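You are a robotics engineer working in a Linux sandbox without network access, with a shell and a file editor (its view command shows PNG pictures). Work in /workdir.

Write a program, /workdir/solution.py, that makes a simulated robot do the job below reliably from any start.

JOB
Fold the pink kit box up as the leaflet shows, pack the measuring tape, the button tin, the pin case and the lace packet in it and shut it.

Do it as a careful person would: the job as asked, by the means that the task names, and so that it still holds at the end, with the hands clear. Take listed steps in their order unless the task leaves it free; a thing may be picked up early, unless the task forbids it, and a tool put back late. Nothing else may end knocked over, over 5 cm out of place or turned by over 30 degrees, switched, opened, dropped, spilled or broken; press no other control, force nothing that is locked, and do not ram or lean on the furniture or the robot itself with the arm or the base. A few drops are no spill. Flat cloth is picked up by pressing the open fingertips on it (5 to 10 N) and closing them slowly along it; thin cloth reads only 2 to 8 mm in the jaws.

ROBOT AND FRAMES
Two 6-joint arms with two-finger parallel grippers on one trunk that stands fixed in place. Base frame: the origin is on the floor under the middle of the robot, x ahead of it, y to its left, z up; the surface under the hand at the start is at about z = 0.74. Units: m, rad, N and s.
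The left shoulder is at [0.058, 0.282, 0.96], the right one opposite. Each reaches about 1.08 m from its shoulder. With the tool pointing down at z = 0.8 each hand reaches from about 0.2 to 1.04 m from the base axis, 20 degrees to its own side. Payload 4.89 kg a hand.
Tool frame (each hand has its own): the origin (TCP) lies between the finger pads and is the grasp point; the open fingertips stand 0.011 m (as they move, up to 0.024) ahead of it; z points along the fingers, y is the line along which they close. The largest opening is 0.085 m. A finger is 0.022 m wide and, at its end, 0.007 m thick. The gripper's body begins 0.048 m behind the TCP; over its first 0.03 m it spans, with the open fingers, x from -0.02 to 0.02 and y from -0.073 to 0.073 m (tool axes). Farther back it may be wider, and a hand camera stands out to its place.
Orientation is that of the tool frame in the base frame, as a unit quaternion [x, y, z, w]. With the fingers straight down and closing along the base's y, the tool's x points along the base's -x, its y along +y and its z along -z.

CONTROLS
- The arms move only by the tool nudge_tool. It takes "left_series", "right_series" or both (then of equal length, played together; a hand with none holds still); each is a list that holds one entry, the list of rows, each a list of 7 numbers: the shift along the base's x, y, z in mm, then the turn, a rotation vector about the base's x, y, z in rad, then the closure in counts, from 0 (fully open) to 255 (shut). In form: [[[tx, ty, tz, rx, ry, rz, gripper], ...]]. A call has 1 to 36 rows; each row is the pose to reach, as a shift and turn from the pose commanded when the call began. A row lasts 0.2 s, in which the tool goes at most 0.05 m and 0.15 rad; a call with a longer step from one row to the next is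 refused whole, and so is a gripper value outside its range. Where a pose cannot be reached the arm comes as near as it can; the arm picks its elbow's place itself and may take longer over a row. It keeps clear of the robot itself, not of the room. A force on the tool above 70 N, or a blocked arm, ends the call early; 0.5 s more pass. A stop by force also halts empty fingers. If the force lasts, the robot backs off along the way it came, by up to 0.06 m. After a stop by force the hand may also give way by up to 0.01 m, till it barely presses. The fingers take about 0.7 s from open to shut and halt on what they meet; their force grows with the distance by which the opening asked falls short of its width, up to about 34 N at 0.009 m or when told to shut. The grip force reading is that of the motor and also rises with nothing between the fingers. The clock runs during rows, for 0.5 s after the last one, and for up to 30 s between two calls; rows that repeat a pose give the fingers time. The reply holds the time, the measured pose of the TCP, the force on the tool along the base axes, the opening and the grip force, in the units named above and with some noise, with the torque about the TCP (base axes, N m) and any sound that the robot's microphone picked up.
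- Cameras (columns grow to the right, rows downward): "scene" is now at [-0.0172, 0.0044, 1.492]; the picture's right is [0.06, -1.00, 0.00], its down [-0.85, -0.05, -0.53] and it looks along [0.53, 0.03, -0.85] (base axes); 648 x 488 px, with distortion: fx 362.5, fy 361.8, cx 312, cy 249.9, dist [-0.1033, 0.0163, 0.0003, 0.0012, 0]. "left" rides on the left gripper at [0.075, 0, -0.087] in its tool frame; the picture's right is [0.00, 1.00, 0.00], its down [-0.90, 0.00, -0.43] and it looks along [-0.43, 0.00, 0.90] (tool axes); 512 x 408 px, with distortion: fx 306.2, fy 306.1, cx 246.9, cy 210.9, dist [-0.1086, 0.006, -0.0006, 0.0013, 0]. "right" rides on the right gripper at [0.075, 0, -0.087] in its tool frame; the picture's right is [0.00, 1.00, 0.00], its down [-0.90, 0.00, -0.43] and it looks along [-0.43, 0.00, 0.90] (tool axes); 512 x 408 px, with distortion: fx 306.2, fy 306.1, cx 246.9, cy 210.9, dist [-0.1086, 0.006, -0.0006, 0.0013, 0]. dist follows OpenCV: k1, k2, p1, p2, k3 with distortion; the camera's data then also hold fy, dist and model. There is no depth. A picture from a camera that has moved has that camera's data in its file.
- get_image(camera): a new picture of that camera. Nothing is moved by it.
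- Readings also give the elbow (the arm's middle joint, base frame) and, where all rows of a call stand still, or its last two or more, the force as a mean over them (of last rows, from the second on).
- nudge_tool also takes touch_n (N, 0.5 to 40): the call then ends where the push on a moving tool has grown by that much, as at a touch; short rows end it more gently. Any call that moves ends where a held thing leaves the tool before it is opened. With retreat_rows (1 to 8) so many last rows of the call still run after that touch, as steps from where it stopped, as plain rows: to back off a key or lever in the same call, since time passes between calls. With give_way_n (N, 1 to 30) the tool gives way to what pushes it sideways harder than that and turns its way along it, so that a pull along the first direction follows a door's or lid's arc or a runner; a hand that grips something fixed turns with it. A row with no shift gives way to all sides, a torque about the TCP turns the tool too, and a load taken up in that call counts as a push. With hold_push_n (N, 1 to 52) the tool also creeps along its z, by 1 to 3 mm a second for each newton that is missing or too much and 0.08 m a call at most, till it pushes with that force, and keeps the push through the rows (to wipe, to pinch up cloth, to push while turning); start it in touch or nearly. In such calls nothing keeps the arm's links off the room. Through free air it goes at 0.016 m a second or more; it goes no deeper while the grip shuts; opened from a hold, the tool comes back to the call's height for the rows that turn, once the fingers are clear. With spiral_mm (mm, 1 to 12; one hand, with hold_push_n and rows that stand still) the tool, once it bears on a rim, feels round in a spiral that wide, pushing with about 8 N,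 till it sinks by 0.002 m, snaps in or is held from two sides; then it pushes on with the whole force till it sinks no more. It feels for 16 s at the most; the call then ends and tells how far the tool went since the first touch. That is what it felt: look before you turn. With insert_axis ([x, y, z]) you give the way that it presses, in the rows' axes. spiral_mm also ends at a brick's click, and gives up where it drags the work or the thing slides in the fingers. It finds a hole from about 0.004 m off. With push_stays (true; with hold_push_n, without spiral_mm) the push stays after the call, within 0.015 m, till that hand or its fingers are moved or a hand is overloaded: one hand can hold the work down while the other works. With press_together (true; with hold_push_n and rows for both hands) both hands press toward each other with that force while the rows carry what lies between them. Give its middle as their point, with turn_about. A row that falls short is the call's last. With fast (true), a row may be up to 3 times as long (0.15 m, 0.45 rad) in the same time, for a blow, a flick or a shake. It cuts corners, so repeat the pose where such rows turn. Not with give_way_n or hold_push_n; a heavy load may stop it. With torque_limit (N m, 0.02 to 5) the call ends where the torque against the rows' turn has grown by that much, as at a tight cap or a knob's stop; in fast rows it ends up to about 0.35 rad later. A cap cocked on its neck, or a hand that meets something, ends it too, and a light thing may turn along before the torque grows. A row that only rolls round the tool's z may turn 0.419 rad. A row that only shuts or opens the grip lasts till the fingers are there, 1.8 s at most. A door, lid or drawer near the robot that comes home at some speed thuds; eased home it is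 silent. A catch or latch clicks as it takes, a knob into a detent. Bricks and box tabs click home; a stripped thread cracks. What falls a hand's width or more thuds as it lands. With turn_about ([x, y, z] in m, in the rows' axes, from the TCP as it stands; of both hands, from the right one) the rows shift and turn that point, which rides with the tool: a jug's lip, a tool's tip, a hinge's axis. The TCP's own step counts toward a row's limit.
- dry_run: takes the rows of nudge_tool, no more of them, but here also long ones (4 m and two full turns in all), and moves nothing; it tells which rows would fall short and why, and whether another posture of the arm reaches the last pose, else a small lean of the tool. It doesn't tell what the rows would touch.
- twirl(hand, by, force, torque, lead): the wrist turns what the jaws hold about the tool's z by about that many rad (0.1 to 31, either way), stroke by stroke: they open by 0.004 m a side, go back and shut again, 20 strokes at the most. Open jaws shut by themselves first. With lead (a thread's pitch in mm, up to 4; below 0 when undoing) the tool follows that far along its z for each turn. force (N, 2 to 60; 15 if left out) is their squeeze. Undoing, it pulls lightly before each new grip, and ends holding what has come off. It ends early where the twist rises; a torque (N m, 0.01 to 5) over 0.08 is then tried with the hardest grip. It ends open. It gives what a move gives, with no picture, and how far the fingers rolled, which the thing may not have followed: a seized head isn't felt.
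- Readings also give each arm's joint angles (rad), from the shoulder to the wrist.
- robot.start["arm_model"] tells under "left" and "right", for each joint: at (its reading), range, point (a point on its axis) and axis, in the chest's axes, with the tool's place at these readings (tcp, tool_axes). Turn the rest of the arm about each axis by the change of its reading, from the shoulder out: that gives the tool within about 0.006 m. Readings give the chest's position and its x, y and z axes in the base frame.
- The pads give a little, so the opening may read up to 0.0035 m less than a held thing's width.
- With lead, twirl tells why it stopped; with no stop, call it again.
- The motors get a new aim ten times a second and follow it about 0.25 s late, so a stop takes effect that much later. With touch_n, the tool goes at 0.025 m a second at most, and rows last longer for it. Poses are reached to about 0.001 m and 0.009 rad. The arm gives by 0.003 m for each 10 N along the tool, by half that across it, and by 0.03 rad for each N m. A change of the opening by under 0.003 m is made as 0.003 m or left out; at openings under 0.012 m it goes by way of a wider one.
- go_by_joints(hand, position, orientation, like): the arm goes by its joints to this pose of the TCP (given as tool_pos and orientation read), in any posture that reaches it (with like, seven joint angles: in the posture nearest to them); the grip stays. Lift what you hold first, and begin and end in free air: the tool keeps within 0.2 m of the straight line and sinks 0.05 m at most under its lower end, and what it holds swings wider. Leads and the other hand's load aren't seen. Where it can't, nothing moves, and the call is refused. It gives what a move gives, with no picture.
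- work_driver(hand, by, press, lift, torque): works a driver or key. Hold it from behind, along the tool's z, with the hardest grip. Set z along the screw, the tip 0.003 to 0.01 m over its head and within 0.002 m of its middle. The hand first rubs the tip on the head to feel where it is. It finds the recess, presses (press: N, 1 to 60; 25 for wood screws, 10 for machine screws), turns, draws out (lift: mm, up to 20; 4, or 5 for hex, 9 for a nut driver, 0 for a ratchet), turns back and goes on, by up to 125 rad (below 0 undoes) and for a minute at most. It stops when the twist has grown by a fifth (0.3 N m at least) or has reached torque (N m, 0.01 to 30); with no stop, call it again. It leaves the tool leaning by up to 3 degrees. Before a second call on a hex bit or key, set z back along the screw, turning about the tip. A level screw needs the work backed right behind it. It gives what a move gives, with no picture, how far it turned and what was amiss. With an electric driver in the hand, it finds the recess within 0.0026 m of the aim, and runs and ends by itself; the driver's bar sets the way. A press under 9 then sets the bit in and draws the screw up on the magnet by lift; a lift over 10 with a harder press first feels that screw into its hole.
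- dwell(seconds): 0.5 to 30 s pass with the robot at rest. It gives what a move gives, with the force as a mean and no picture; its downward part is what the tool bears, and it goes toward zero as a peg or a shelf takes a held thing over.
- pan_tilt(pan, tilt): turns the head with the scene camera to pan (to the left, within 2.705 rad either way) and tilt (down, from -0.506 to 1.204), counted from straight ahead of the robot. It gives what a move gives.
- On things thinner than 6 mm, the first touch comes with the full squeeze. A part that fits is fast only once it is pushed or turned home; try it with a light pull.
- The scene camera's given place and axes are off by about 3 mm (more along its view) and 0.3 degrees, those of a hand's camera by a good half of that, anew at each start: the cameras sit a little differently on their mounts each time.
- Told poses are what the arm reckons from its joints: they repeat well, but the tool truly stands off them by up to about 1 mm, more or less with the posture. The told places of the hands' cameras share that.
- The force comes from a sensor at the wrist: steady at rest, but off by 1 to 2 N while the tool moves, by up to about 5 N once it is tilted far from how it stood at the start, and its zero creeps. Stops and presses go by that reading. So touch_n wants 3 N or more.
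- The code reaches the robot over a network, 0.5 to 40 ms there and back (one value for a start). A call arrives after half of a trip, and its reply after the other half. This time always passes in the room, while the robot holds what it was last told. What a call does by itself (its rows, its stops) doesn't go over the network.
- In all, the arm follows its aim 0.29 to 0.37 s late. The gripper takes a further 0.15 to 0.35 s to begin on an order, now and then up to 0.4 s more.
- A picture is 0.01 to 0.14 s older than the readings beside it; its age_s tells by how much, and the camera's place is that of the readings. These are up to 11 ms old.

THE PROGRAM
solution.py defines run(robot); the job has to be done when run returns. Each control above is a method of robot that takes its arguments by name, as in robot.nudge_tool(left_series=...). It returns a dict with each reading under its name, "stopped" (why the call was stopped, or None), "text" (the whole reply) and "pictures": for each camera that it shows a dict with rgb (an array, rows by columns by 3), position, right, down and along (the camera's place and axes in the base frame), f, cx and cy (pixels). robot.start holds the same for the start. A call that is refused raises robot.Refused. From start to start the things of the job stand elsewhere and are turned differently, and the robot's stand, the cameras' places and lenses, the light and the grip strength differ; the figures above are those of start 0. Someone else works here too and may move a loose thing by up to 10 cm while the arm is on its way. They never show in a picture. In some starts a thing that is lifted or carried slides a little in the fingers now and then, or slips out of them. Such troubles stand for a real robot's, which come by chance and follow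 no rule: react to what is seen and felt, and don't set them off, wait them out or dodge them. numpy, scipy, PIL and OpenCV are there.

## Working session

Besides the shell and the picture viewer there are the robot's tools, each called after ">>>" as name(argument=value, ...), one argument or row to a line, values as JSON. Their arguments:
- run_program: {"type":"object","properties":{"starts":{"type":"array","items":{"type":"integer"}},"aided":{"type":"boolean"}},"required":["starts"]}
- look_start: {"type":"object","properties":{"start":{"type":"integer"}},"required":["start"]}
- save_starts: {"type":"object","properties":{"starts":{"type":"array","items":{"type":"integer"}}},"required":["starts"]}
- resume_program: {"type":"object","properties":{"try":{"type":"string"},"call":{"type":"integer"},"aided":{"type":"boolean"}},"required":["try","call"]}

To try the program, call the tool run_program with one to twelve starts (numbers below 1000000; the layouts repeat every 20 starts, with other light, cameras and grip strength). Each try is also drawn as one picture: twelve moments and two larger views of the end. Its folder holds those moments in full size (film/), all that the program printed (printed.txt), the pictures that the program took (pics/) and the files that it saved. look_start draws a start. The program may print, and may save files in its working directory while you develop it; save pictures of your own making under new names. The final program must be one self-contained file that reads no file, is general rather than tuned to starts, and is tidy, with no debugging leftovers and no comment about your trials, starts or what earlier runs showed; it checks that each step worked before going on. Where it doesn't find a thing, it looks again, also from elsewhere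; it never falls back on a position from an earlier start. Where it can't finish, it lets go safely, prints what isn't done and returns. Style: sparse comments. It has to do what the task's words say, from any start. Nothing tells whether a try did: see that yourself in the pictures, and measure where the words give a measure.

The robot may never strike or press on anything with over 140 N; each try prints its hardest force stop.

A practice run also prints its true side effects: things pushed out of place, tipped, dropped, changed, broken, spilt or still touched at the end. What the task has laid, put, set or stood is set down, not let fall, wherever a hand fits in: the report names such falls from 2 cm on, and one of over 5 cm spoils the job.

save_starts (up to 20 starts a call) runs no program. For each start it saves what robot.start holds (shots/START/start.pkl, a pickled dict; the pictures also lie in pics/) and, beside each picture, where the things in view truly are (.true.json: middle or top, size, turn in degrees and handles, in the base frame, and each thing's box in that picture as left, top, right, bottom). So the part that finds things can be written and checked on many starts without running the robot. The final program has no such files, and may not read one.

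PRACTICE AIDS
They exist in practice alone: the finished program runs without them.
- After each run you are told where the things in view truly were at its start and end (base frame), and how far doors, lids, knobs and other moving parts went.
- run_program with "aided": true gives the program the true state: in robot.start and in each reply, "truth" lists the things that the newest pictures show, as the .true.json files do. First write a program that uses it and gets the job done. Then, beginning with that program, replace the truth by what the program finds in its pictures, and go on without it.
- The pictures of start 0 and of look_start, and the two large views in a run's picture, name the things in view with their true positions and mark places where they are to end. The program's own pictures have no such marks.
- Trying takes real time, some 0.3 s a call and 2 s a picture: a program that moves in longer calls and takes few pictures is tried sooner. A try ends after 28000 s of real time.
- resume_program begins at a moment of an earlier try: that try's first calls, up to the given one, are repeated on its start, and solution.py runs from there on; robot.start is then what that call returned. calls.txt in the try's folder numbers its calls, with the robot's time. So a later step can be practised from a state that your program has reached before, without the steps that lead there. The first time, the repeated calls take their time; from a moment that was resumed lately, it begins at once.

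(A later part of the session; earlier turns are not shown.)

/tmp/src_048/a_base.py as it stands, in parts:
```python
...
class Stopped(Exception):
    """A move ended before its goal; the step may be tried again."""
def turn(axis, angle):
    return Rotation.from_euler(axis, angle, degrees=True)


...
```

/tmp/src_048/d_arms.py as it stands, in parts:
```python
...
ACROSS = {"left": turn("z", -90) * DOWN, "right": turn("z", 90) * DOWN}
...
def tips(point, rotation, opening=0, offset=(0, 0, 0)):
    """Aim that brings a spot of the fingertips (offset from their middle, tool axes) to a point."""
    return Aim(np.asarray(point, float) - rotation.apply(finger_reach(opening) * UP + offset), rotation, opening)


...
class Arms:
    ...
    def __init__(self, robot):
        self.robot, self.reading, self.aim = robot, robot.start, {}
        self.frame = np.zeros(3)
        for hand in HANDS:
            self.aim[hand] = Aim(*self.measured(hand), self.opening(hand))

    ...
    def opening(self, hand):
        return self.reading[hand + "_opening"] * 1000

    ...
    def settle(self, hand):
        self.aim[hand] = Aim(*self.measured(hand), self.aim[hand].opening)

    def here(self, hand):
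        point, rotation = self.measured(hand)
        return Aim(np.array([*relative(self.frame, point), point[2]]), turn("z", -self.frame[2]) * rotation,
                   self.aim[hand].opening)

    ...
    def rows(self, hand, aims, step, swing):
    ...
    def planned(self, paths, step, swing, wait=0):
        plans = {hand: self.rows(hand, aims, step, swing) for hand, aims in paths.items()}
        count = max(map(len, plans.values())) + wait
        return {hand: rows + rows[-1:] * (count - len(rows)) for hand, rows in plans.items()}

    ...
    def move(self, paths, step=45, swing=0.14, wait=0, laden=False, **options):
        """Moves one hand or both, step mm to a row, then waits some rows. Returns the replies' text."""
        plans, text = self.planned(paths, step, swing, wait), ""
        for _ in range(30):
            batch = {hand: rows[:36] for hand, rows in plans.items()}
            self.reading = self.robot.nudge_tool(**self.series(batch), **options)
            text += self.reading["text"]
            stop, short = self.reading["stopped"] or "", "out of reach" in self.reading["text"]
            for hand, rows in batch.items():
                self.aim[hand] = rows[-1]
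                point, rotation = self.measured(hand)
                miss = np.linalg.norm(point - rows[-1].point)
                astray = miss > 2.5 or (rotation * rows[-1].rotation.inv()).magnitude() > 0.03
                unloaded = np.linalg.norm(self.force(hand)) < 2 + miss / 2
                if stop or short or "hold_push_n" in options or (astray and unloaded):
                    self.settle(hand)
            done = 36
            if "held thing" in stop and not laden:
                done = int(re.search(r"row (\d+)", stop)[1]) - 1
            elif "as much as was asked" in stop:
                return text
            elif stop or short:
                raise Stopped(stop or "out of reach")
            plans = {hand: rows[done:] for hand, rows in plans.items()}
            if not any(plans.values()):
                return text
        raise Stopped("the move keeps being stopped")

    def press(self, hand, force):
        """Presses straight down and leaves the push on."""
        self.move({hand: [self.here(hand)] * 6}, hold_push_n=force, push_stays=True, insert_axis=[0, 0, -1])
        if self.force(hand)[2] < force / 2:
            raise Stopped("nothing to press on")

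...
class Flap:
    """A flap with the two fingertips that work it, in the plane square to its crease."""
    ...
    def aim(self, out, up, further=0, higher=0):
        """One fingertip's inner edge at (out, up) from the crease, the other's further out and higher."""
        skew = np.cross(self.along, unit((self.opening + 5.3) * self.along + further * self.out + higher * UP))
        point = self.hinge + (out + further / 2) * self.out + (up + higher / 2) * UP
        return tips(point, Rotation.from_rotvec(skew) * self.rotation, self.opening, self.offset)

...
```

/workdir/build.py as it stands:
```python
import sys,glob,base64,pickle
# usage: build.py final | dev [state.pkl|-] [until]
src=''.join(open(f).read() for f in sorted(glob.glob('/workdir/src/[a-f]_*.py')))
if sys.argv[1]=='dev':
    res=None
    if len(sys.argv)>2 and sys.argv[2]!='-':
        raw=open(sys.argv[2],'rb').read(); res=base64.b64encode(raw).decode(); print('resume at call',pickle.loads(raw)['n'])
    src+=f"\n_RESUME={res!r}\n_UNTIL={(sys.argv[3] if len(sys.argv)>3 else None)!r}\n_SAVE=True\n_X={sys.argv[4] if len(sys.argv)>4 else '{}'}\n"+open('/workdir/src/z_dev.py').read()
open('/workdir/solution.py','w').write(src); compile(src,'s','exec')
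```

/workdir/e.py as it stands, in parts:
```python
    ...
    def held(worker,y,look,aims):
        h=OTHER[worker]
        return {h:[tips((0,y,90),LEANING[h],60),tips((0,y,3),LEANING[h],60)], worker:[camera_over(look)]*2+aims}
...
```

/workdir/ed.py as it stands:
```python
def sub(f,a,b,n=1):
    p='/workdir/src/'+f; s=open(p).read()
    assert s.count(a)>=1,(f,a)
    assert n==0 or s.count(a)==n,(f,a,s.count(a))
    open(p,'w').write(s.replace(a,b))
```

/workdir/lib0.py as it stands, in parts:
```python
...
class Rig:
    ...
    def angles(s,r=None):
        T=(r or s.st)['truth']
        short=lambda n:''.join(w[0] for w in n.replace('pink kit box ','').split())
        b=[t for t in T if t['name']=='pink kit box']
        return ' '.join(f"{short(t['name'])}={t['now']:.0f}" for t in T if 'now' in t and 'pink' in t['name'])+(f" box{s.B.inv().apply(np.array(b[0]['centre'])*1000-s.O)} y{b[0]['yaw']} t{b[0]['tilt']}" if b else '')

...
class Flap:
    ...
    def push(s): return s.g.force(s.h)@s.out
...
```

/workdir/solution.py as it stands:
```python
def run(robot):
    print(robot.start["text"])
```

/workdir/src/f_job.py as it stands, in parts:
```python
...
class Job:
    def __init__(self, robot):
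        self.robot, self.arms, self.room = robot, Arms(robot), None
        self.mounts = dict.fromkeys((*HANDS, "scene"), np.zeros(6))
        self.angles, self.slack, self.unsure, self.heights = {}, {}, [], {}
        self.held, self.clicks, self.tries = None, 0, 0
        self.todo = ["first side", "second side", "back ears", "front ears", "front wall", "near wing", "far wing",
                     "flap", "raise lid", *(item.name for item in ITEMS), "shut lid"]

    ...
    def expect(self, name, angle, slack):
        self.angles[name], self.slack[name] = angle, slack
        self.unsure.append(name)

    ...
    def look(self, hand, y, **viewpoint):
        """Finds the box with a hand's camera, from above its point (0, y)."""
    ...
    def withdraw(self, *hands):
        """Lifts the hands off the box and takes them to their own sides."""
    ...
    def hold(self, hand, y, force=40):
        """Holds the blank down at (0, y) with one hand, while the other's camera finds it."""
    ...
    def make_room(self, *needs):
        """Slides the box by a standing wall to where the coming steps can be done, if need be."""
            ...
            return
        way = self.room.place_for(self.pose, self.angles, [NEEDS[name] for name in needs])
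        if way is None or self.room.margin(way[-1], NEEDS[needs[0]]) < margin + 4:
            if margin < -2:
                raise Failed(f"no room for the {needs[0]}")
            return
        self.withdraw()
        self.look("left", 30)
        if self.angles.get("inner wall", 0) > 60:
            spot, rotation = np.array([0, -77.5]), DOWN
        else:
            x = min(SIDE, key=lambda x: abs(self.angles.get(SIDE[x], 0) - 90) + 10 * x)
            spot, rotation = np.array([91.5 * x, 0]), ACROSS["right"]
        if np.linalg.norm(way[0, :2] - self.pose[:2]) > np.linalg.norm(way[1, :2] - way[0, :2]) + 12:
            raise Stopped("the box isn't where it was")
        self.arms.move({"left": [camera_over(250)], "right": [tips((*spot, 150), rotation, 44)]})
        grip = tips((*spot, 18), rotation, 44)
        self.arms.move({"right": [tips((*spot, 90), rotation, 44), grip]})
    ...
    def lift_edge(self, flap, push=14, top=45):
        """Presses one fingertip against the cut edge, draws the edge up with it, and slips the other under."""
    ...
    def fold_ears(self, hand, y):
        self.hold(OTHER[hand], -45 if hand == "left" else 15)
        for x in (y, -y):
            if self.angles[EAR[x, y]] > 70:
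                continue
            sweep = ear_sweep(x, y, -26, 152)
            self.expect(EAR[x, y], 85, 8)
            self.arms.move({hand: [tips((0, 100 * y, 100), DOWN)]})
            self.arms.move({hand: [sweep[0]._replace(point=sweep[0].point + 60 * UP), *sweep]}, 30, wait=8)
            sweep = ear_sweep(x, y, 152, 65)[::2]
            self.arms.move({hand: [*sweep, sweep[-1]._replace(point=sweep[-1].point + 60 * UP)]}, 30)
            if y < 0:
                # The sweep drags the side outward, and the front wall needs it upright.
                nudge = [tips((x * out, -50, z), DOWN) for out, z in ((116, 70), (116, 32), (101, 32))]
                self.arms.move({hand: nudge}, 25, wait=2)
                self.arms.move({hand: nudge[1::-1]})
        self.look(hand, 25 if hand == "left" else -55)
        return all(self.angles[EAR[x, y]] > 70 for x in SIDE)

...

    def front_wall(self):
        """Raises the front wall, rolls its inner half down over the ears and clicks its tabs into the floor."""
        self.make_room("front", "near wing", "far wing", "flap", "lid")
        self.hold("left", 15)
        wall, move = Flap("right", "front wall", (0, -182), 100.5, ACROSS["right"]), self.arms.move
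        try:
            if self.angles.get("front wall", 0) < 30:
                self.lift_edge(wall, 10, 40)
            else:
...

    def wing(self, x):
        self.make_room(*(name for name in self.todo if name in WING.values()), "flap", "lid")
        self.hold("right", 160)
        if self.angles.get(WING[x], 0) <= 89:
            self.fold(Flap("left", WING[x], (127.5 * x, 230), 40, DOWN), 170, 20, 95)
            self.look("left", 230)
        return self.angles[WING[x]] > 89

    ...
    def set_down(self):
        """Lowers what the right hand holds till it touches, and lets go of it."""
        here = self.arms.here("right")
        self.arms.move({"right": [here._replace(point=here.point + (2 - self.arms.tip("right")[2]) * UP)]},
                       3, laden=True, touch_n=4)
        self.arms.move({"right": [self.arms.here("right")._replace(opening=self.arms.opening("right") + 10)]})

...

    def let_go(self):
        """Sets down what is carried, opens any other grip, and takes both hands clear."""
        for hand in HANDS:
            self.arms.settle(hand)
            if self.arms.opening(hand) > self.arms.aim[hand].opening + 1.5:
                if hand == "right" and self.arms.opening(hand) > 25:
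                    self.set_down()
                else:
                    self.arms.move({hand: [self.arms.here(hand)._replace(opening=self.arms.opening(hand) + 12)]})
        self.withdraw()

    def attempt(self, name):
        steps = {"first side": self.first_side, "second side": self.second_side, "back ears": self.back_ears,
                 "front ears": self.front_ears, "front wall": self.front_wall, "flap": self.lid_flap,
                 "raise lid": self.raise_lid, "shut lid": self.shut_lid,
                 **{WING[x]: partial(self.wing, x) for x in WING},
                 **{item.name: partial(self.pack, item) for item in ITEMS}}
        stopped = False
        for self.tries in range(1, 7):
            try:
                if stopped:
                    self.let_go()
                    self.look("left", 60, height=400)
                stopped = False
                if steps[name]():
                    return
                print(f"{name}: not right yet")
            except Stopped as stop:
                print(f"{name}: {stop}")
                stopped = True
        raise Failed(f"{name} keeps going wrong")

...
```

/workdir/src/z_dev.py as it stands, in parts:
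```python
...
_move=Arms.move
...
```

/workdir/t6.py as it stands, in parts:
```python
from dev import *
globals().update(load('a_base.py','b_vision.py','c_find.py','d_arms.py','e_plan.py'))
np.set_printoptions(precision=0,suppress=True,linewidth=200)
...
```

>>> resume_program(
  try="052_start29",
  call=93,
  aided=true,
)

```text
start 29: the program ran to its end; ended at 203 s after 0 calls; force stops 1, the hardest at 70 N; side effects: kit box is still touched; kit box inner is still touched; picture: runs/054_start29/film.png
truly, at the start (base frame, m): pink kit box middle [0.481, 0.084, 0.741], turned 13.0 degrees; measuring tape middle [0.405, -0.206, 0.752], turned -68.0 degrees; pink kit box inside top [0.481, 0.086, 0.743], turned 13.0 degrees; button tin middle [0.484, -0.206, 0.754], turned -96.0 degrees; pin case middle [0.558, -0.198, 0.753], turned -84.0 degrees; lace packet middle [0.632, -0.197, 0.752], turned -91.0 degrees; pink kit box right side middle [0.594, 0.11, 0.741], turned to 0.0 degrees (shut 90.0, open 0.0); notions tray middle [0.52, -0.202, 0.745], turned -88.0 degrees; pink kit box right front ear middle [0.617, 0.005, 0.741], turned to -0.0 degrees (shut 90.0, open 0.0); pink kit box front wall middle [0.504, -0.019, 0.741], turned to -0.0 degrees (shut 90.0, open 0.0); box leaflet middle [0.776, 0.156, 0.873], turned -97.0 degrees; pink kit box right back ear middle [0.57, 0.212, 0.741], turned to 0.0 degrees (shut 90.0, open 0.0); pink kit box wall top middle [0.51, -0.046, 0.741], turned to -0.0 degrees (shut 90.0, open 0.0); pink kit box back wall middle [0.458, 0.187, 0.741], turned to -0.0 degrees (shut 90.0, open 0.0); pink kit box inner wall middle [0.516, -0.072, 0.741], turned to -0.0 degrees (shut 90.0, open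 0.0); pink kit box left side middle [0.368, 0.059, 0.741], turned to 0.0 degrees (shut 90.0, open 0.0)
truly, at the end (base frame, m): pink kit box middle [0.487, 0.099, 0.741], turned -3.0 degrees; measuring tape middle [0.405, -0.206, 0.752], turned -68.0 degrees; pink kit box inside top [0.487, 0.1, 0.743], turned -3.0 degrees; button tin middle [0.484, -0.206, 0.754], turned -96.0 degrees; pin case middle [0.558, -0.198, 0.753], turned -84.0 degrees; lace packet middle [0.632, -0.197, 0.752], turned -91.0 degrees; pink kit box inner wall middle [0.483, 0.032, 0.767], turned to 64.7 degrees (shut 90.0, open 0.0); pink kit box front wall middle [0.482, 0.017, 0.766], turned to 88.7 degrees (shut 90.0, open 0.0); pink kit box wall top middle [0.482, 0.02, 0.789], turned to 94.8 degrees (shut 90.0, open 0.0); pink kit box left front ear middle [0.42, 0.024, 0.766], turned to 89.5 degrees (shut 90.0, open 0.0); pink kit box right front ear middle [0.544, 0.017, 0.766], turned to 89.5 degrees (shut 90.0, open 0.0); pink kit box back wall middle [0.493, 0.204, 0.742], turned to 0.4 degrees (shut 90.0, open 0.0); pink kit box left back ear middle [0.427, 0.182, 0.765], turned to 85.5 degrees (shut 90.0, open 0.0); pink kit box right back ear middle [0.556, 0.175, 0.765], turned to 85.0 degrees (shut 90.0, open 0.0); pink kit box left side middle [0.395, 0.104, 0.766], turned to 90.0 degrees (shut 90.0, open 0.0); pink kit box right side middle [0.578, 0.093, 0.766], turned to 89.9 degrees (shut 90.0, open 0.0)
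truly, parts that move: pink kit box right side turns from 90 (shut) to 0 (open) degrees: 0 at the start, 0 to 90 on the way, 89.9 at the end; pink kit box right front ear turns from 90 (shut) to 0 (open) degrees: -0 at the start, -0 to 90 on the way, 89.5 at the end; pink kit box front wall turns from 90 (shut) to 0 (open) degrees: -0 at the start, -0 to 88.7 on the way, 88.7 at the end; pink kit box right back ear turns from 90 (shut) to 0 (open) degrees: 0 at the start, 0 to 85.1 on the way, 85 at the end; pink kit box wall top turns from 90 (shut) to 0 (open) degrees: -0 at the start, -0 to 97 on the way, 94.8 at the end; pink kit box back wall turns from 90 (shut) to 0 (open) degrees: -0 at the start, -0 to 0.4 on the way, 0.4 at the end; pink kit box inner wall turns from 90 (shut) to 0 (open) degrees: -0 at the start, -0 to 64.7 on the way, 64.7 at the end; pink kit box left side turns from 90 (shut) to 0 (open) degrees: 0 at the start, 0 to 90 on the way, 90 at the end
t: 202.8
left_tool_pos: [0.4874, 0.1274, 0.7661]
left_orientation: [0.691, 0.651, -0.228, 0.215]
left_contact_force: [-0.6, 1.1, 5.4]
left_wrist_torque: [-0.13, -0.02, 0.01]
left_opening: 0.0496
left_grasp_force: 0.2
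left_joint angles: [0.033, 0.51, 0.0, 2.285, 2.775, 0.934, -1.604]
left_elbow: [0.267, 0.4061, 1.331]
right_tool_pos: [0.4829, 0.0544, 0.7725]
right_orientation: [-0.685, 0.724, -0.059, -0.058]
right_contact_force: [0.6, 1.8, 1.1]
right_wrist_torque: [0.11, 0.07, -0.03]
right_opening: 0.0
right_grasp_force: 30.3
right_joint angles: [0.679, 0.681, 0.0, 1.644, 2.217, 1.696, -0.831]
right_elbow: [0.2639, -0.2469, 1.2901]
right joints allow a turn about the tool's z of: [3.84, -2.094]
chest position: [-0.0001, 0.0002, 0.9598]
chest axes: [[1.0, -0.0002, 0.0001], [0.0002, 1.0, -0.0001], [-0.0001, 0.0001, 1.0]]
head pan, tilt: [-0.07, 0.955]
stops so far: 1, the hardest at 70 N
stopped in row 16 (left hand): the force on the tool passed its limit at 70 N (the readings are from after the stop); the commanded pose is now the measured one
```

```bash
cd /workdir && sed -n '/^93 /,/== near wing/p' runs/052_start29/dev.txt | cut -c1-200; sed -n '/^81 183/,$p' runs/052_start34/dev.txt | cut -c1-200 | head -20; grep -c . runs/052_start29/moves.txt
```

```text
93 203 ! ['stopped in row 16 (left hand): the force on the tool passed its limit at 70 N (the readings are from after the']
93 203 PRINT front wall: stopped in row 16 (left hand): the force on the tool passed its limit at 70 N (the readings are from after the stop); the commanded pose is now the measured one
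96 210 see True 187 [485.3  75.9  -3.3] [ 0.3 -1.1 -0.3] ffe=78/84 fw*=62/50 wt*=90/56 iw*=90/32
99 215 see True 164 [485.8  75.6  -3.2] [ 0.8 -1.4 -0.2] ffe=79/84 fw=62/50 wt=90/56 iw=90/32
107 229 see True 165 [488.  139.2  -3. ] [ 0.  -0.8 -0. ] fw=61/34 wt=90/53 iw=90/17
109 231 see True 183 [488.4 139.5  -2.9] [ 0.4 -0.5  0.1] fbe=79/85 iw=90/17
112 236 see True 97 [486.9 130.6  -3. ] [-1.1 -9.4 -0. ] fbe=79/85 fw=60/34 wt=90/53 iw=90/17
115 240 see True 103 [486.3 138.3  -3.2] [-1.7 -1.7 -0.2] fbe=78/85 fw=59/34 wt=90/53 iw=90/17
137 294 see True 94 [487.6 139.1  -3. ] [-1.4 -1.9  0. ] fbe=78/85 fw*=82/34 wt*=86/53 iw*=90/17
137 294 == near wing real 394
81 183 ! ['stopped in row 8 (left hand): the force on the tool passed its limit at 70 N (the readings are from after the ']
81 183 PRINT front wall: stopped in row 8 (left hand): the force on the tool passed its limit at 70 N (the readings are from after the stop); the commanded pose is now the measured one
84 190 see True 214 [519.4 124.  -12.5] [-0.6 -2.   0.5] fw*=49/50 wt*=90/56 iw*=90/37
87 196 see True 99 [519.1 126.8 -12.5] [-0.9  0.8  0.5] wt=90/56 iw=90/37
90 200 see True 129 [519.2 125.5 -12.6] [-0.8 -0.5  0.4] wt=90/56 iw=90/37
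112 255 see True 105 [519.5 121.  -12.5] [-2.5 -5.   0.5] fw*=50/40 wt*=86/52 iw*=90/34
112 255 PRINT front wall: not right yet
134 311 see True 107 [519.9 120.8 -12.6] [-3.1 -5.2  0.4] fw*=50/39 wt*=90/49 iw*=90/33
134 311 PRINT front wall: not right yet
156 365 see True 101 [520.4 120.8 -12.7] [-2.6 -5.2  0.3] fw*=50/39 wt*=90/49 iw*=90/32
156 365 PRINT front wall: not right yet
178 419 see True 100 [521.  120.4 -12.7] [-3.  -5.6  0.3] fw*=50/39 wt*=86/49 iw*=90/32
178 419 PRINT front wall: not right yet
200 473 see True 103 [522.  120.4 -12.8] [-2.  -5.6  0.2] fw*=50/39 wt*=90/48 iw*=90/32
200 473 PRINT front wall: not right yet
200 473 PRINT Stopped: front wall keeps going wrong. Not done: front wall, near wing, far wing, flap, raise lid, measuring tape, button tin, pin case, lace packet, shut lid.
269
```

```bash
cd /workdir && python - <<'E'
from ed import sub
s=open('src/f_job.py').read()
a=s.index('    def front_wall(self):'); b=s.index('    def wing(self, x):')
new='''    def roll_wall(self, wall):
        """Raises the front wall and rolls its inner half down over the ears."""
        move, start = self.arms.move, self.angles.get("front wall", 0)
        try:
            if "inner wall" in self.angles:
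                wall.opening = 0
                move({"right": [wall.aim(105, 120), wall.aim(105, 45)]})
                way = (45, 48), (10, 60), (-20, 60), (-40, 54), (-54, 44), (-58, 34)
            else:
                if start < 30:
                    self.lift_edge(wall, 10, 40)
                else:
                    move({"right": [wall.aim(105, 120), wall.aim(105, 45), wall.aim(75, 50)]})
                wall.opening = 0
                move({"right": [wall.aim(100 * c, 100 * s - 15) for c, s in map(cos_sin, range(50, 91, 10))]}, 8)
                way = (-25, 86), (-42, 86), (-55, 82), (-62, 70), (-64, 58), (-64, 50), (-63, 42), (-61, 34)
            move({"right": [wall.aim(*point) for point in (*way, (-55, 25), (-47, 17), (-42, 17), (-36, 19))]}, 4)
            self.angles.update({"wall top": 55, "inner wall": 30})
        finally:
            self.expect("front wall", 50, 6)

    def push_foot(self, aims):
        try:
            self.arms.move({"right": aims}, 3)
        except Stopped as stop:
            # The foot's snapping through can jolt the other hand off its push.
            if "left hand" not in str(stop):
                raise
            self.arms.settle("left")
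            self.arms.press("left", 25)

    def front_wall(self):
        """Pushes the rolled wall's foot home and presses on its top, till both tabs have clicked into the floor."""
        self.make_room("front", "near wing", "far wing", "flap", "lid")
        self.hold("left", 15, 32)
        wall, move = Flap("right", "front wall", (0, -182), 100.5, ACROSS["right"]), self.arms.move
        self.roll_wall(wall)
        # Leaning keeps the fingers' links off the wall's top while the tips push its foot.
        back, low, home = (tips((0, y, z), turn("x", -10) * ACROSS["right"], 0, (11, 0, 0))
                           for y, z in ((-54, 12), (-53, 8), (-85, 8)))
        over = [wall.aim(-44, 17), wall.aim(-45, 70), wall.aim(-14.5, 70)]
        self.push_foot([over[0], back, low, home])
        for _ in range(3):
            move({"right": [back, low]}, 10)
            self.push_foot([home])
            move({"right": [back, *over[1:], wall.aim(-14.5, 56)]})
            move({"right": [wall.aim(-14.5, 41)]}, 3)
            if self.arms.clicks >= 2:
                break
            move({"right": over[::-1]})
        locked = self.arms.clicks >= (2 if self.tries < 3 else 1)
        if locked:
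            self.angles.update(dict.fromkeys(("front wall", "wall top", "inner wall"), 89.5))
        self.look("right", -55)
        if not locked or abs(self.angles["front wall"] - 90) > 8:
            self.angles.update({"wall top": 55, "inner wall": 30})
            return False
        for name in ("front wall", EAR[-1, -1], EAR[1, -1]):
            self.angles[name] = 89.5
            del self.slack[name]
        return True

'''
open('src/f_job.py','w').write(s[:a]+new+s[b:])
sub('f_job.py','''        self.held, self.clicks, self.tries = None, 0, 0
''','''        self.held, self.tries = None, 0
''')
sub('f_job.py','''        if self.angles.get("inner wall", 0) > 60:
            spot,''','''        if "front wall" not in self.todo:
            spot,''')
sub('f_job.py','''-45 if hand == "left" else 15)
''','''-45 if hand == "left" else 15, 32)
''')
sub('f_job.py','''self.arms.opening(hand) + 12)]})
        self.withdraw()
''','''self.arms.opening(hand) + 12)]})
        if self.held:
            self.withdraw(OTHER[self.held[0]])
        self.withdraw()
''')
sub('d_arms.py','''        self.frame = np.zeros(3)
''','''        self.frame, self.clicks = np.zeros(3), 0
''')
sub('d_arms.py','''        """Moves one hand or both, step mm to a row, then waits some rows. Returns the replies' text."""
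        plans, text = self.planned(paths, step, swing, wait), ""
''','''        """Moves one hand or both, step mm to a row, then waits some rows."""
        plans = self.planned(paths, step, swing, wait)
''')
sub('d_arms.py','''            text += self.reading["text"]
''','''            self.clicks += self.reading["text"].count("click")
''')
sub('d_arms.py','''                return text
            elif''','''                return
            elif''')
sub('d_arms.py','''                return text
        raise''','''                return
        raise''')
E
cat >> src/z_dev.py <<'E'
_pf=_Job.push_foot
def _pf2(self,aims):
    if _X.get('foot'):
        k=_X['foot'].pop(0)
        if k==1:
            _move(self.arms,{'right':aims[:-1]},3); raise Stopped('dev foot')
        if k==2:
            self.arms.settle('left'); self.arms.press('left',52)
    return _pf(self,aims)
_Job.push_foot=_pf2
E
grep -n "click" src/*.py; python build.py dev runs/052_start29/state_front_wall.pkl "near wing" "dict(foot=[1])"
```

```text
src/d_arms.py:30:        self.frame, self.clicks = np.zeros(3), 0
src/d_arms.py:87:            self.clicks += self.reading["text"].count("click")
src/f_job.py:316:        """Pushes the rolled wall's foot home and presses on its top, till both tabs have clicked into the floor."""
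src/f_job.py:331:            if self.arms.clicks >= 2:
src/f_job.py:334:        locked = self.arms.clicks >= (2 if self.tries < 3 else 1)
resume at call 81
```

>>> resume_program(
  try="052_start29",
  call=81,
  aided=true,
)

```text
start 29: the program ran to its end; ended at 258 s after 35 calls; force stops 0; side effects: kit box is still touched; picture: runs/055_start29/film.png
truly, at the start (base frame, m): pink kit box middle [0.481, 0.084, 0.741], turned 13.0 degrees; measuring tape middle [0.405, -0.206, 0.752], turned -68.0 degrees; pink kit box inside top [0.481, 0.086, 0.743], turned 13.0 degrees; button tin middle [0.484, -0.206, 0.754], turned -96.0 degrees; pin case middle [0.558, -0.198, 0.753], turned -84.0 degrees; lace packet middle [0.632, -0.197, 0.752], turned -91.0 degrees; pink kit box right side middle [0.594, 0.11, 0.741], turned to 0.0 degrees (shut 90.0, open 0.0); notions tray middle [0.52, -0.202, 0.745], turned -88.0 degrees; pink kit box right front ear middle [0.617, 0.005, 0.741], turned to -0.0 degrees (shut 90.0, open 0.0); pink kit box front wall middle [0.504, -0.019, 0.741], turned to -0.0 degrees (shut 90.0, open 0.0); box leaflet middle [0.776, 0.156, 0.873], turned -97.0 degrees; pink kit box right back ear middle [0.57, 0.212, 0.741], turned to 0.0 degrees (shut 90.0, open 0.0); pink kit box wall top middle [0.51, -0.046, 0.741], turned to -0.0 degrees (shut 90.0, open 0.0); pink kit box back wall middle [0.458, 0.187, 0.741], turned to -0.0 degrees (shut 90.0, open 0.0); pink kit box inner wall middle [0.516, -0.072, 0.741], turned to -0.0 degrees (shut 90.0, open 0.0); pink kit box left side middle [0.368, 0.059, 0.741], turned to 0.0 degrees (shut 90.0, open 0.0)
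truly, at the end (base frame, m): pink kit box middle [0.487, 0.099, 0.741], turned -3.0 degrees; measuring tape middle [0.405, -0.206, 0.752], turned -68.0 degrees; pink kit box inside top [0.488, 0.1, 0.743], turned -3.0 degrees; button tin middle [0.484, -0.206, 0.754], turned -96.0 degrees; pin case middle [0.558, -0.198, 0.753], turned -84.0 degrees; lace packet middle [0.632, -0.197, 0.752], turned -91.0 degrees; pink kit box back wall middle [0.493, 0.204, 0.742], turned to 0.3 degrees (shut 90.0, open 0.0); pink kit box left back ear middle [0.427, 0.183, 0.766], turned to 85.5 degrees (shut 90.0, open 0.0); pink kit box right back ear middle [0.557, 0.175, 0.766], turned to 85.0 degrees (shut 90.0, open 0.0); pink kit box left side middle [0.396, 0.104, 0.766], turned to 89.7 degrees (shut 90.0, open 0.0); pink kit box right side middle [0.579, 0.094, 0.766], turned to 89.6 degrees (shut 90.0, open 0.0); pink kit box inner wall middle [0.483, 0.024, 0.766], turned to 91.2 degrees (shut 90.0, open 0.0); pink kit box wall top middle [0.483, 0.02, 0.79], turned to 87.9 degrees (shut 90.0, open 0.0); pink kit box front wall middle [0.483, 0.017, 0.766], turned to 89.4 degrees (shut 90.0, open 0.0); pink kit box left front ear middle [0.421, 0.024, 0.766], turned to 89.6 degrees (shut 90.0, open 0.0); pink kit box right front ear middle [0.545, 0.017, 0.766], turned to 89.6 degrees (shut 90.0, open 0.0)
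truly, parts that move: pink kit box right side turns from 90 (shut) to 0 (open) degrees: 0 at the start, 0 to 90.1 on the way, 89.6 at the end; pink kit box right front ear turns from 90 (shut) to 0 (open) degrees: -0 at the start, -0 to 90.6 on the way, 89.6 at the end; pink kit box front wall turns from 90 (shut) to 0 (open) degrees: -0 at the start, -0 to 90.5 on the way, 89.4 at the end; pink kit box right back ear turns from 90 (shut) to 0 (open) degrees: 0 at the start, 0 to 85.1 on the way, 85 at the end; pink kit box wall top turns from 90 (shut) to 0 (open) degrees: -0 at the start, -0 to 97.4 on the way, 87.9 at the end; pink kit box back wall turns from 90 (shut) to 0 (open) degrees: -0 at the start, -0 to 0.3 on the way, 0.3 at the end; pink kit box inner wall turns from 90 (shut) to 0 (open) degrees: -0 at the start, -0 to 107.7 on the way, 91.2 at the end; pink kit box left side turns from 90 (shut) to 0 (open) degrees: 0 at the start, 0 to 90.1 on the way, 89.7 at the end
front wall: dev foot
```

```bash
cd /workdir && d=$(ls -d runs/* | tail -1); cut -c1-160 $d/moves.txt | tail -n +9; cat $d/printed.txt
```

```text
89 189 ! ['stopped in row 14 (right hand): the held thing left the tool; the commanded pose is now the measured one']
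89 188.8 roll_wall lF[-1.3  0.8 38.8]@[ 0.7 16.2  8.2] r[  0.1 -92.7  86.2] F[-0.  -1.7  1.1] o0.0 iw=6 wt=16 bw=0 nbe=86 fw=81 fbe=85 ns=87 fs=84 nfe=89 ffe=88
90 189.7 roll_wall lF[-1.2  0.8 39.2]@[ 0.7 16.3  8.2] r[  0.1 -91.8  85. ] F[ 1.4 -1.6  0.3] o0.0 iw=6 wt=15 bw=0 nbe=86 fw=82 fbe=85 ns=87 fs=84 nfe=89 ffe=88
91 191 ! ['stopped in row 4 (right hand): the held thing left the tool; the commanded pose is now the measured one']
91 190.8 roll_wall lF[-1.4  0.6 38.6]@[ 0.7 16.3  8.2] r[  0.2 -79.6  85.5] F[ 0.9 -1.9 -0.2] o0.0 iw=6 wt=14 bw=0 nbe=86 fw=90 fbe=85 ns=87 fs=84 nfe=90 ffe=91
92 198.7 roll_wall lF[-1.5  0.7 39. ]@[ 0.8 16.3  8.2] r[ -0.2 -44.7  17.4] F[0.7 5.1 1. ] o0.0 iw=55 wt=97 fw=88 nfe=90 ffe=90 bw=0 nbe=86 fbe=85 ns=90 fs=90
93 200.0 roll_wall lF[-1.2  0.2 39.1]@[ 0.9 16.2  8.2] r[ -0.2 -50.7  20.2] F[ 0.2 13.7 -0.5] o0.0 iw=62 wt=97 fw=89 nfe=90 ffe=90 bw=0 nbe=86 fbe=85 ns=90 fs=9
94 202.5 _pf2 lF[-1.3  0.1 38.7]@[ 0.9 16.2  8.2] r[ -0.2 -41.7   7.2] F[-0.3  1.1  3.1] o0.0 iw=57 fw=89 wt=97 nfe=90 ffe=90 bw=0 nbe=86 fbe=85 ns=90 fs=90
94 202 PRINT front wall: dev foot
95 204.3 let_go l[ 0.2 13.9  3.9] F[-1.6 -5.6 28.1] o67.2 iw=57 fw=89 wt=97 nfe=90 ffe=90 bw=0 nbe=86 fbe=85 ns=90 fs=90
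96 207.6 withdraw lF[-0.9 -4.9 27.4]@[ 0.3 15.8  6.4] r[  15.5 -289.8  225. ] F[ 0.5  0.4 -0.3] o84.8 bw=0 nbe=86 fbe=85 ns=88 fs=86 fw=50 nfe=86 ffe=84 iw=30 w
97 209 ! ['stopped in row 3 (left hand): the held thing left the tool; the commanded pose is now the measured one']
97 208.8 withdraw l[-1.4 18.2 85.4] F[-0.3  0.3 -1.1] o63.6 r[  16.  -289.7  238.3] F[ 0.4  0.  -0.1] o84.8 nbe=86 fbe=85 ns=88 fs=86 iw=30 bw=0 nfe=86 ffe=84 f
98 213.2 withdraw l[-16.6 289.3 239.2] F[ 0.5 -1.4  0.3] o85.3 r[  15.1 -289.8  239.4] F[ 0.8 -0.1  0. ] o84.8 f=0 l=-0 iw=30 nwg=0 wt=56 fwg=0 fw=50 bw=0 nbe=8
99 215.5 look l[ 50.9  59.8 288.1] F[ 0.6 -0.6  0.1] o85.3 fbe=85 iw=30 wt=56 fs=86 nbe=86 fw=50 ffe=84 bw=0
100 216 see True 217 [486.5 101.2  -3.1] [-0.5 -0.8 -0.1] ffe=78/84 fw*=53/50
101 217.8 withdraw l[-16.2 289.2 238.9] F[ 0.4 -1.4  0.5] o85.3 r[  15.4 -290.1  240.3] F[ 0.2  0.4 -0.1] o84.8 f=0 l=-0 iw=30 nwg=0 wt=56 fwg=0 fw=50 bw=0 nbe=
102 221.2 hold l[-0.5 20.6 98.3] F[ 0.7  1.5 -0.8] o49.2 r[ 50.6 -55.5 238.5] F[ 0.7  0.5 -0.3] o84.8 nbe=86 fbe=85 ns=88 fs=86 iw=30 bw=0 nfe=86 ffe=84 fw=50 w
103 221 see True 179 [486.  102.3  -3.1] [-1.   0.3 -0.1] ffe=78/84
104 222.6 hold l[-0.1 15.  12.6] F[ 0.2  1.1 -1.4] o49.2 bw=0 nbe=86 fbe=85 ns=88 fs=86 nfe=86 iw=30 fw=50 ffe=84 wt=56
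105 224.5 hold l[ 0.2 14.5  8.2] F[-1.7 -0.5 31.8] o51.2 bw=0 nbe=86 fbe=85 ns=88 fs=86 fw=50 nfe=86 iw=30 ffe=84 wt=56
106 224 see True 189 [485.9 101.5  -3. ] [-1.1 -0.5 -0. ] ffe=78/84
107 228.1 roll_wall lF[-1.8 -0.3 31.9]@[ 0.3 15.3  8.2] r[  -1.  -198.1   59.6] F[ 0.7 -0.2  0.2] o0.0 bw=0 nbe=86 fbe=85 wt=56 ns=88 fs=86 iw=30 fw=50 nfe=86 f
108 236.0 roll_wall lF[-1.4 -0.1 31.9]@[ 0.3 15.4  8.2] r[ -1.2 -66.2  59. ] F[ 0.5 -1.2  0.5] o0.0 iw=34 wt=68 fw=68 bw=0 nbe=86 nfe=87 fbe=85 ffe=86 ns=87 fs=
109 241.1 roll_wall lF[-1.3 -1.4 31.8]@[ 0.4 15.2  8.2] r[ -1.1 -51.9  20.2] F[ 0.4 14.7 -0.7] o0.0 iw=66 wt=94 fw=89 nfe=90 ffe=90 bw=0 nbe=86 fbe=85 ns=90 fs=
110 246.0 push_foot lF[ -0.4 -12.2  31.4]@[ 1.1 11.9  8.6] r[ -0.7 -67.8  10.5] F[ 1.3 20.4  4.7] o0.0 iw=108 fw=90 wt=72 nfe=90 ffe=90 bw=0 nbe=86 fbe=85 ns=90
111 248 ! ['heard: click, click']
111 247.7 front_wall lF[ -0.3 -10.3  30.7]@[ 1.2 12.3  8.6] r[ -1.  -42.8   7.1] F[ 0.8 -0.3  0.8] o0.0 iw=99 fw=90 wt=80 nfe=90 ffe=90 bw=0 nbe=86 fbe=85 ns=90
112 250.5 push_foot lF[ -0.4 -10.5  30.8]@[ 1.1 12.5  8.5] r[ -1.  -66.9   7.4] F[-0.4 22.9  0.3] o0.0 iw=99 fw=90 wt=82 nfe=90 ffe=90 bw=0 nbe=86 fbe=85 ns=90 
113 252.2 front_wall lF[-0.4 -8.8 31.2]@[ 1.2 12.6  8.5] r[ -0.7 -79.2  57. ] F[0.6 0.2 0.2] o0.0 wt=82 iw=97 fw=90 bw=0 nfe=90 nbe=86 fbe=85 ffe=90 ns=90 fs=90
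114 253.9 front_wall lF[ 0.2 -8.4 30.4]@[ 1.1 12.8  8.5] r[ -0.7 -77.4  50.5] F[-2.7 -1.  19.1] o0.0 wt=88 iw=92 fw=90 nfe=90 bw=0 ffe=90 nbe=86 fbe=85 ns=90 fs
115 257.6 look lF[-0.3 -7.7 30.7]@[ 1.2 13.2  8.4] r[ 47.3 -55.9 225.2] F[ 0.2  0.7 -0.7] o85.3 bw=0 nbe=86 fbe=85 ns=90 fs=90 iw=91 wt=88 fw=89 nfe=90 ffe=90
116 258 see True 136 [486.7  97.4  -3.4] [-0.3 -1.6 -0.4] nfe=83/90 ffe=83/90 fw*=90/89
116 258 == near wing real 105
front wall: dev foot
```

```bash
cd /workdir && python - <<'E'
from ed import sub
s=open('src/f_job.py').read()
a=s.index('    def let_go(self):'); b=s.index('    def attempt(self, name):')
new='''    def let_go(self):
        """Sets down what is carried, opens any other grip, and takes the hands clear, a steadying one last."""
        for hand in HANDS:
            self.arms.settle(hand)
        for hand in [OTHER[self.held[0]]] if self.held else HANDS:
            asked, opening = self.arms.aim[hand].opening, self.arms.opening(hand)
            if hand == "right" and opening > max(25, asked + 3):
                self.set_down()
            elif asked < 10:
                self.arms.move({hand: [self.arms.here(hand)._replace(opening=opening + 12)]})
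        if self.held:
            self.withdraw(OTHER[self.held[0]])
        self.withdraw()

'''
open('src/f_job.py','w').write(s[:a]+new+s[b:])
E
grep -h "_mv r.*o[345][0-9]" runs/052_start22/moves.txt | tail -30 | cut -c1-100 | awk '{print $1,$NF, $0}' | cut -c1-110 | tail -14; python build.py dev - none "dict(foot=[2])"
```

```text
197 wt 197 399.0 _mv r[-34.9  42.2   6.7] F[ 0.5  1.3 -0.1] o47.6 nbe=84 ns=90 bw=29 fbe=86 iw=92 nfe=90 wt
198 wt 198 400.0 _mv r[-34.9  42.2   6.7] F[ 0.3  0.7 -0.5] o57.6 nbe=84 ns=90 bw=29 fbe=86 iw=92 nfe=90 wt
208 w 208 411.4 _mv r[ -88.5 -307.7   37.7] F[ 0.6  0.4 -0.2] o53.2 f=59 nwg=96 l=-0 fwg=96 nfe=90 fw=89 w
209 w 209 412.8 _mv r[ -88.4 -307.5    8.3] F[ 0.4  0.3 -0.7] o53.2 f=59 nwg=96 l=-0 fwg=96 nfe=90 fw=89 w
210 w 210 414.3 _mv r[ -88.4 -307.5    8.3] F[ 0.4  0.6 -0.3] o40.0 f=59 nwg=96 l=-0 fwg=96 nfe=90 fw=89 w
211 fbe 211 418.3 _mv r[ 34.3 -27.9  67.9] F[ 0.3  0.  -1.3] o40.0 wt=87 iw=92 ffe=90 fw=89 fs=90 nfe=90 fbe
213 fbe 213 423.9 _mv r[ 33.7 -27.6   3.9] F[ 0.6  1.2 -0.5] o40.0 iw=92 ffe=90 fw=89 wt=87 fs=90 nfe=90 fbe
214 fbe 214 425.1 _mv r[ 33.7 -27.6   3.8] F[ 0.9  0.7 -0.9] o50.0 iw=92 ffe=90 fw=89 wt=87 fs=90 nfe=90 fbe
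224 w 224 436.6 _mv r[-161.9 -311.4   39.9] F[ 0.7  0.9 -0.5] o56.0 f=59 nwg=96 l=-0 fwg=96 nfe=90 fw=89 w
225 w 225 438.2 _mv r[-161.5 -310.9    8.3] F[ 0.2  0.1 -0.7] o56.0 f=59 nwg=96 l=-0 fwg=96 nfe=90 fw=89 w
226 w 226 439.6 _mv r[-161.4 -310.8    8.4] F[-0.1 -0.3  1.9] o41.2 f=59 nwg=96 l=-0 fwg=96 nfe=90 fw=89 w
227 nbe 227 443.7 _mv r[-35.7 -24.9  67.4] F[ 0.2 -0.5 -1.3] o41.2 wt=87 nfe=90 iw=92 ns=90 fw=89 ffe=90 nbe
229 nbe 229 449.0 _mv r[-35.4 -25.3   4. ] F[ 0.5 -0.5  0.2] o41.2 nfe=90 iw=92 ns=90 fw=89 wt=87 ffe=90 nbe
230 nbe 230 450.2 _mv r[-35.4 -25.3   4. ] F[ 0.5 -0.4 -0.5] o51.2 nfe=90 iw=92 ns=90 fw=89 wt=87 ffe=90 nbe
```

>>> run_program(
  starts=[49,54,43,41,47,48,51,53,56,40],
  aided=true,
)

```text
start 49: the program ran to its end; ended at 481 s after 250 calls; force stops 0; side effects: none; picture: runs/056_start49/film.png
truly, at the start (base frame, m): pink kit box middle [0.481, 0.084, 0.741], turned 13.0 degrees; measuring tape middle [0.405, -0.206, 0.752], turned -68.0 degrees; pink kit box inside top [0.481, 0.086, 0.743], turned 13.0 degrees; button tin middle [0.484, -0.206, 0.754], turned -96.0 degrees; pin case middle [0.558, -0.198, 0.753], turned -84.0 degrees; lace packet middle [0.632, -0.197, 0.752], turned -91.0 degrees; folded yellow t-shirt middle [0.662, -0.494, 0.771], turned -89.0 degrees; folded yellow t-shirt middle [0.672, -0.49, 0.75], turned -91.0 degrees; pink kit box right side middle [0.594, 0.11, 0.741], turned to 0.0 degrees (shut 90.0, open 0.0); box leaflet middle [0.776, 0.156, 0.873], turned -97.0 degrees; pink kit box right back ear middle [0.57, 0.212, 0.741], turned to 0.0 degrees (shut 90.0, open 0.0); pink kit box back wall middle [0.458, 0.187, 0.741], turned to -0.0 degrees (shut 90.0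, open 0.0); pink kit box right front ear middle [0.617, 0.005, 0.741], turned to -0.0 degrees (shut 90.0, open 0.0); pink kit box front wall middle [0.504, -0.019, 0.741], turned to -0.0 degrees (shut 90.0, open 0.0); pink kit box wall top middle [0.51, -0.046, 0.741], turned to -0.0 degrees (shut 90.0, open 0.0); pink kit box inner wall middle [0.516, -0.072, 0.741], turned to -0.0 degrees (shut 90.0, open 0.0)
truly, at the end (base frame, m): pink kit box middle [0.487, 0.094, 0.741], turned -3.0 degrees; pink kit box inside top [0.487, 0.096, 0.743], turned -3.0 degrees; notions tray middle [0.52, -0.202, 0.745], turned -88.0 degrees; pink kit box wall top middle [0.482, 0.016, 0.79], turned to 88.3 degrees (shut 90.0, open 0.0); pink kit box back wall middle [0.491, 0.177, 0.766], turned to 87.4 degrees (shut 90.0, open 0.0); pink kit box front wall middle [0.482, 0.012, 0.766], turned to 89.4 degrees (shut 90.0, open 0.0); pink kit box inner wall middle [0.482, 0.019, 0.766], turned to 90.9 degrees (shut 90.0, open 0.0); pink kit box left back ear middle [0.427, 0.176, 0.766], turned to 89.4 degrees (shut 90.0, open 0.0); pink kit box lid flap middle [0.483, 0.024, 0.767], turned to 86.2 degrees (shut 90.0, open 0.0); pink kit box left front ear middle [0.42, 0.019, 0.766], turned to 89.6 degrees (shut 90.0, open 0.0); pink kit box lid middle [0.487, 0.101, 0.788], turned to 93.4 degrees (shut 90.0, open 0.0); pink kit box left lid wing middle [0.402, 0.103, 0.77], turned to 95.3 degrees (shut 90.0, open 0.0); thumb nut middle [0.64, 0.617, 0.75], turned -90.0 degrees; pink kit box left side middle [0.395, 0.099, 0.766], turned to 89.7 degrees (shut 90.0, open 0.0); pink kit box right lid wing middle [0.572, 0.093, 0.77], turned to 94.5 degrees (shut 90.0, open 0.0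); pink kit box right side middle [0.578, 0.089, 0.766], turned to 89.5 degrees (shut 90.0, open 0.0)
truly, parts that move: pink kit box right side turns from 90 (shut) to 0 (open) degrees: 0 at the start, 0 to 146.7 on the way, 89.5 at the end; pink kit box right back ear turns from 90 (shut) to 0 (open) degrees: 0 at the start, -27.9 to 156.5 on the way, 89.4 at the end; pink kit box back wall turns from 90 (shut) to 0 (open) degrees: -0 at the start, -0.2 to 90.5 on the way, 87.4 at the end; pink kit box right front ear turns from 90 (shut) to 0 (open) degrees: -0 at the start, -27.9 to 154 on the way, 89.6 at the end; pink kit box front wall turns from 90 (shut) to 0 (open) degrees: -0 at the start, -0 to 90.6 on the way, 89.4 at the end; pink kit box wall top turns from 90 (shut) to 0 (open) degrees: -0 at the start, -0 to 96.2 on the way, 88.3 at the end; pink kit box inner wall turns from 90 (shut) to 0 (open) degrees: -0 at the start, -0 to 106 on the way, 90.9 at the end; pink kit box lid flap turns from 90 (shut) to 0 (open) degrees: 0 at the start, 0 to 117.9 on the way, 86.2 at the end
The box is folded, packed and shut.

start 54: the program ran to its end; ended at 435 s after 173 calls; force stops 5, the hardest at 73 N; side effects: none; picture: runs/056_start54/film.png
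truly, at the start (base frame, m): pink kit box middle [0.524, 0.149, 0.741], turned -13.0 degrees; measuring tape middle [0.747, -0.152, 0.752], turned 129.0 degrees; pink kit box inside top [0.524, 0.15, 0.743], turned -13.0 degrees; button tin middle [0.671, -0.175, 0.754], turned 101.0 degrees; pin case middle [0.603, -0.204, 0.753], turned 113.0 degrees; lace packet middle [0.532, -0.226, 0.752], turned 106.0 degrees; folded yellow t-shirt middle [0.712, -0.445, 0.771], turned -89.0 degrees; notions tray middle [0.638, -0.19, 0.745], turned 109.0 degrees; pink kit box back wall middle [0.547, 0.252, 0.741], turned to -0.0 degrees (shut 90.0, open 0.0); pink kit box right side middle [0.637, 0.123, 0.741], turned to 0.0 degrees (shut 90.0, open 0.0); pink kit box front wall middle [0.501, 0.045, 0.741], turned to -0.0 degrees (shut 90.0, open 0.0); folded yellow t-shirt middle [0.722, -0.441, 0.75], turned -91.0 degrees; pink kit box left side middle [0.411, 0.174, 0.741], turned to 0.0 degrees (shut 90.0, open 0.0); pink kit box right back ear middle [0.66, 0.226, 0.741], turned to 0.0 degrees (shut 90.0, open 0.0); pink kit box wall top middle [0.494, 0.019, 0.741], turned to -0.0 degrees (shut 90.0, open 0.0); pink kit box right front ear middle [0.613, 0.018, 0.741], turned to -0.0 degrees (shut 90.0, open 0.0)
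truly, at the end (base frame, m): pink kit box middle [0.529, 0.13, 0.741], turned -13.0 degrees; measuring tape middle [0.747, -0.152, 0.752], turned 129.0 degrees; pink kit box inside top [0.529, 0.132, 0.743], turned -13.0 degrees; button tin middle [0.671, -0.175, 0.754], turned 101.0 degrees; pin case middle [0.603, -0.204, 0.753], turned 113.0 degrees; lace packet middle [0.532, -0.226, 0.752], turned 106.0 degrees; pink kit box lid flap middle [0.598, 0.424, 0.741], turned to 0.0 degrees (shut 90.0, open 0.0); pink kit box left lid wing middle [0.474, 0.358, 0.742], turned to 0.0 degrees (shut 90.0, open 0.0); pink kit box lid middle [0.576, 0.331, 0.742], turned to -0.1 degrees (shut 90.0, open 0.0); notions tray middle [0.638, -0.19, 0.745], turned 109.0 degrees; pink kit box wall top middle [0.503, 0.022, 0.782], turned to 53.1 degrees (shut 90.0, open 0.0); pink kit box inner wall middle [0.508, 0.044, 0.794], turned to 54.5 degrees (shut 90.0, open 0.0); pink kit box right front ear middle [0.573, 0.036, 0.768], turned to 83.7 degrees (shut 90.0, open 0.0); pink kit box front wall middle [0.506, 0.036, 0.76], turned to 50.6 degrees (shut 90.0, open 0.0); pink kit box left back ear middle [0.483, 0.224, 0.767], turned to 84.4 degrees (shut 90.0, open 0.0); pink kit box right lid wing middle [0.679, 0.31, 0.742], turned to 0.0 degrees (shut 90.0, open 0.0)
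truly, parts that move: pink kit box back wall turns from 90 (shut) to 0 (open) degrees: -0 at the start, -0 to 0.3 on the way, 0.1 at the end; pink kit box right side turns from 90 (shut) to 0 (open) degrees: 0 at the start, 0 to 145.7 on the way, 85.6 at the end; pink kit box front wall turns from 90 (shut) to 0 (open) degrees: -0 at the start, -0 to 90.8 on the way, 50.6 at the end; pink kit box left side turns from 90 (shut) to 0 (open) degrees: 0 at the start, 0 to 146.9 on the way, 86.5 at the end; pink kit box right back ear turns from 90 (shut) to 0 (open) degrees: 0 at the start, -26.4 to 155.2 on the way, 84.6 at the end; pink kit box wall top turns from 90 (shut) to 0 (open) degrees: -0 at the start, -0 to 97 on the way, 53.1 at the end; pink kit box right front ear turns from 90 (shut) to 0 (open) degrees: -0 at the start, -26.5 to 152.2 on the way, 83.7 at the end; pink kit box lid flap turns from 90 (shut) to 0 (open) degrees: 0 at the start, 0 to 0 on the way, 0 at the end
front wall: not right yet
front wall: stopped in row 11 (right hand): the force on the tool passed its limit at 72 N (the readings are from after the stop); the commanded pose is now the measured one
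front wall: stopped in row 17 (right hand): the force on the tool passed its limit at 72 N (the readings are from after the stop); the commanded pose is now the measured one
front wall: not right yet
front wall: stopped in row 17 (right hand): the force on the tool passed its limit at 72 N (the readings are from after the stop); the commanded pose is now the measured one
front wall: stopped in row 18 (right hand): the force on the tool passed its limit at 73 N (the readings are from after the stop); the commanded pose is now the measured one
Stopped: front wall keeps going wrong. Not done: front wall, near wing, far wing, flap, raise lid, measuring tape, button tin, pin case, lace packet, shut lid.

start 43: the program ran to its end; ended at 487 s after 256 calls; force stops 0; side effects: none; picture: runs/056_start43/film.png
truly, at the start (base frame, m): pink kit box middle [0.458, 0.141, 0.741], turned -8.0 degrees; measuring tape middle [0.609, -0.17, 0.752], turned 117.0 degrees; pink kit box inside top [0.459, 0.142, 0.743], turned -8.0 degrees; button tin middle [0.53, -0.177, 0.754], turned 89.0 degrees; pin case middle [0.457, -0.191, 0.753], turned 101.0 degrees; lace packet middle [0.384, -0.198, 0.752], turned 94.0 degrees; notions tray middle [0.495, -0.185, 0.745], turned 97.0 degrees; pink kit box right side middle [0.573, 0.124, 0.741], turned to 0.0 degrees (shut 90.0, open 0.0); pink kit box right back ear middle [0.588, 0.228, 0.741], turned to 0.0 degrees (shut 90.0, open 0.0); pink kit box back wall middle [0.474, 0.245, 0.741], turned to -0.0 degrees (shut 90.0, open 0.0); pink kit box right front ear middle [0.557, 0.017, 0.741], turned to -0.0 degrees (shut 90.0, open 0.0); pink kit box front wall middle [0.443, 0.036, 0.741], turned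 to -0.0 degrees (shut 90.0, open 0.0); pink kit box wall top middle [0.439, 0.009, 0.741], turned to -0.0 degrees (shut 90.0, open 0.0); pink kit box right lid wing middle [0.593, 0.332, 0.741], turned to 0.0 degrees (shut 90.0, open 0.0); pink kit box left side middle [0.344, 0.157, 0.741], turned to 0.0 degrees (shut 90.0, open 0.0); folded yellow t-shirt middle [0.662, -0.495, 0.771], turned -89.0 degrees
truly, at the end (base frame, m): pink kit box middle [0.506, 0.145, 0.741], turned -1.0 degrees; pink kit box inside top [0.506, 0.147, 0.743], turned -1.0 degrees; notions tray middle [0.495, -0.185, 0.745], turned 97.0 degrees; pink kit box wall top middle [0.505, 0.066, 0.79], turned to 88.5 degrees (shut 90.0, open 0.0); pink kit box front wall middle [0.505, 0.063, 0.766], turned to 89.4 degrees (shut 90.0, open 0.0); pink kit box back wall middle [0.507, 0.228, 0.766], turned to 87.5 degrees (shut 90.0, open 0.0); pink kit box inner wall middle [0.505, 0.07, 0.766], turned to 90.7 degrees (shut 90.0, open 0.0); pink kit box lid flap middle [0.505, 0.075, 0.766], turned to 85.7 degrees (shut 90.0, open 0.0); pink kit box left back ear middle [0.442, 0.224, 0.766], turned to 89.4 degrees (shut 90.0, open 0.0); pink kit box left front ear middle [0.443, 0.067, 0.766], turned to 89.6 degrees (shut 90.0, open 0.0); thumb nut middle [0.64, 0.617, 0.75], turned -90.0 degrees; thumb nut middle [0.607, 0.663, 0.75], turned -90.0 degrees; pink kit box lid middle [0.506, 0.152, 0.788], turned to 93.9 degrees (shut 90.0, open 0.0); crank grip middle [0.698, 0.625, 0.762], turned -90.0 degrees; pink kit box left lid wing middle [0.421, 0.15, 0.769], turned to 95.0 degrees (shut 90.0, open 0.0); pink kit box right lid wing middle [0.591, 0.148, 0.769], turned to 94.5 degrees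 (shut 90.0, open 0.0)
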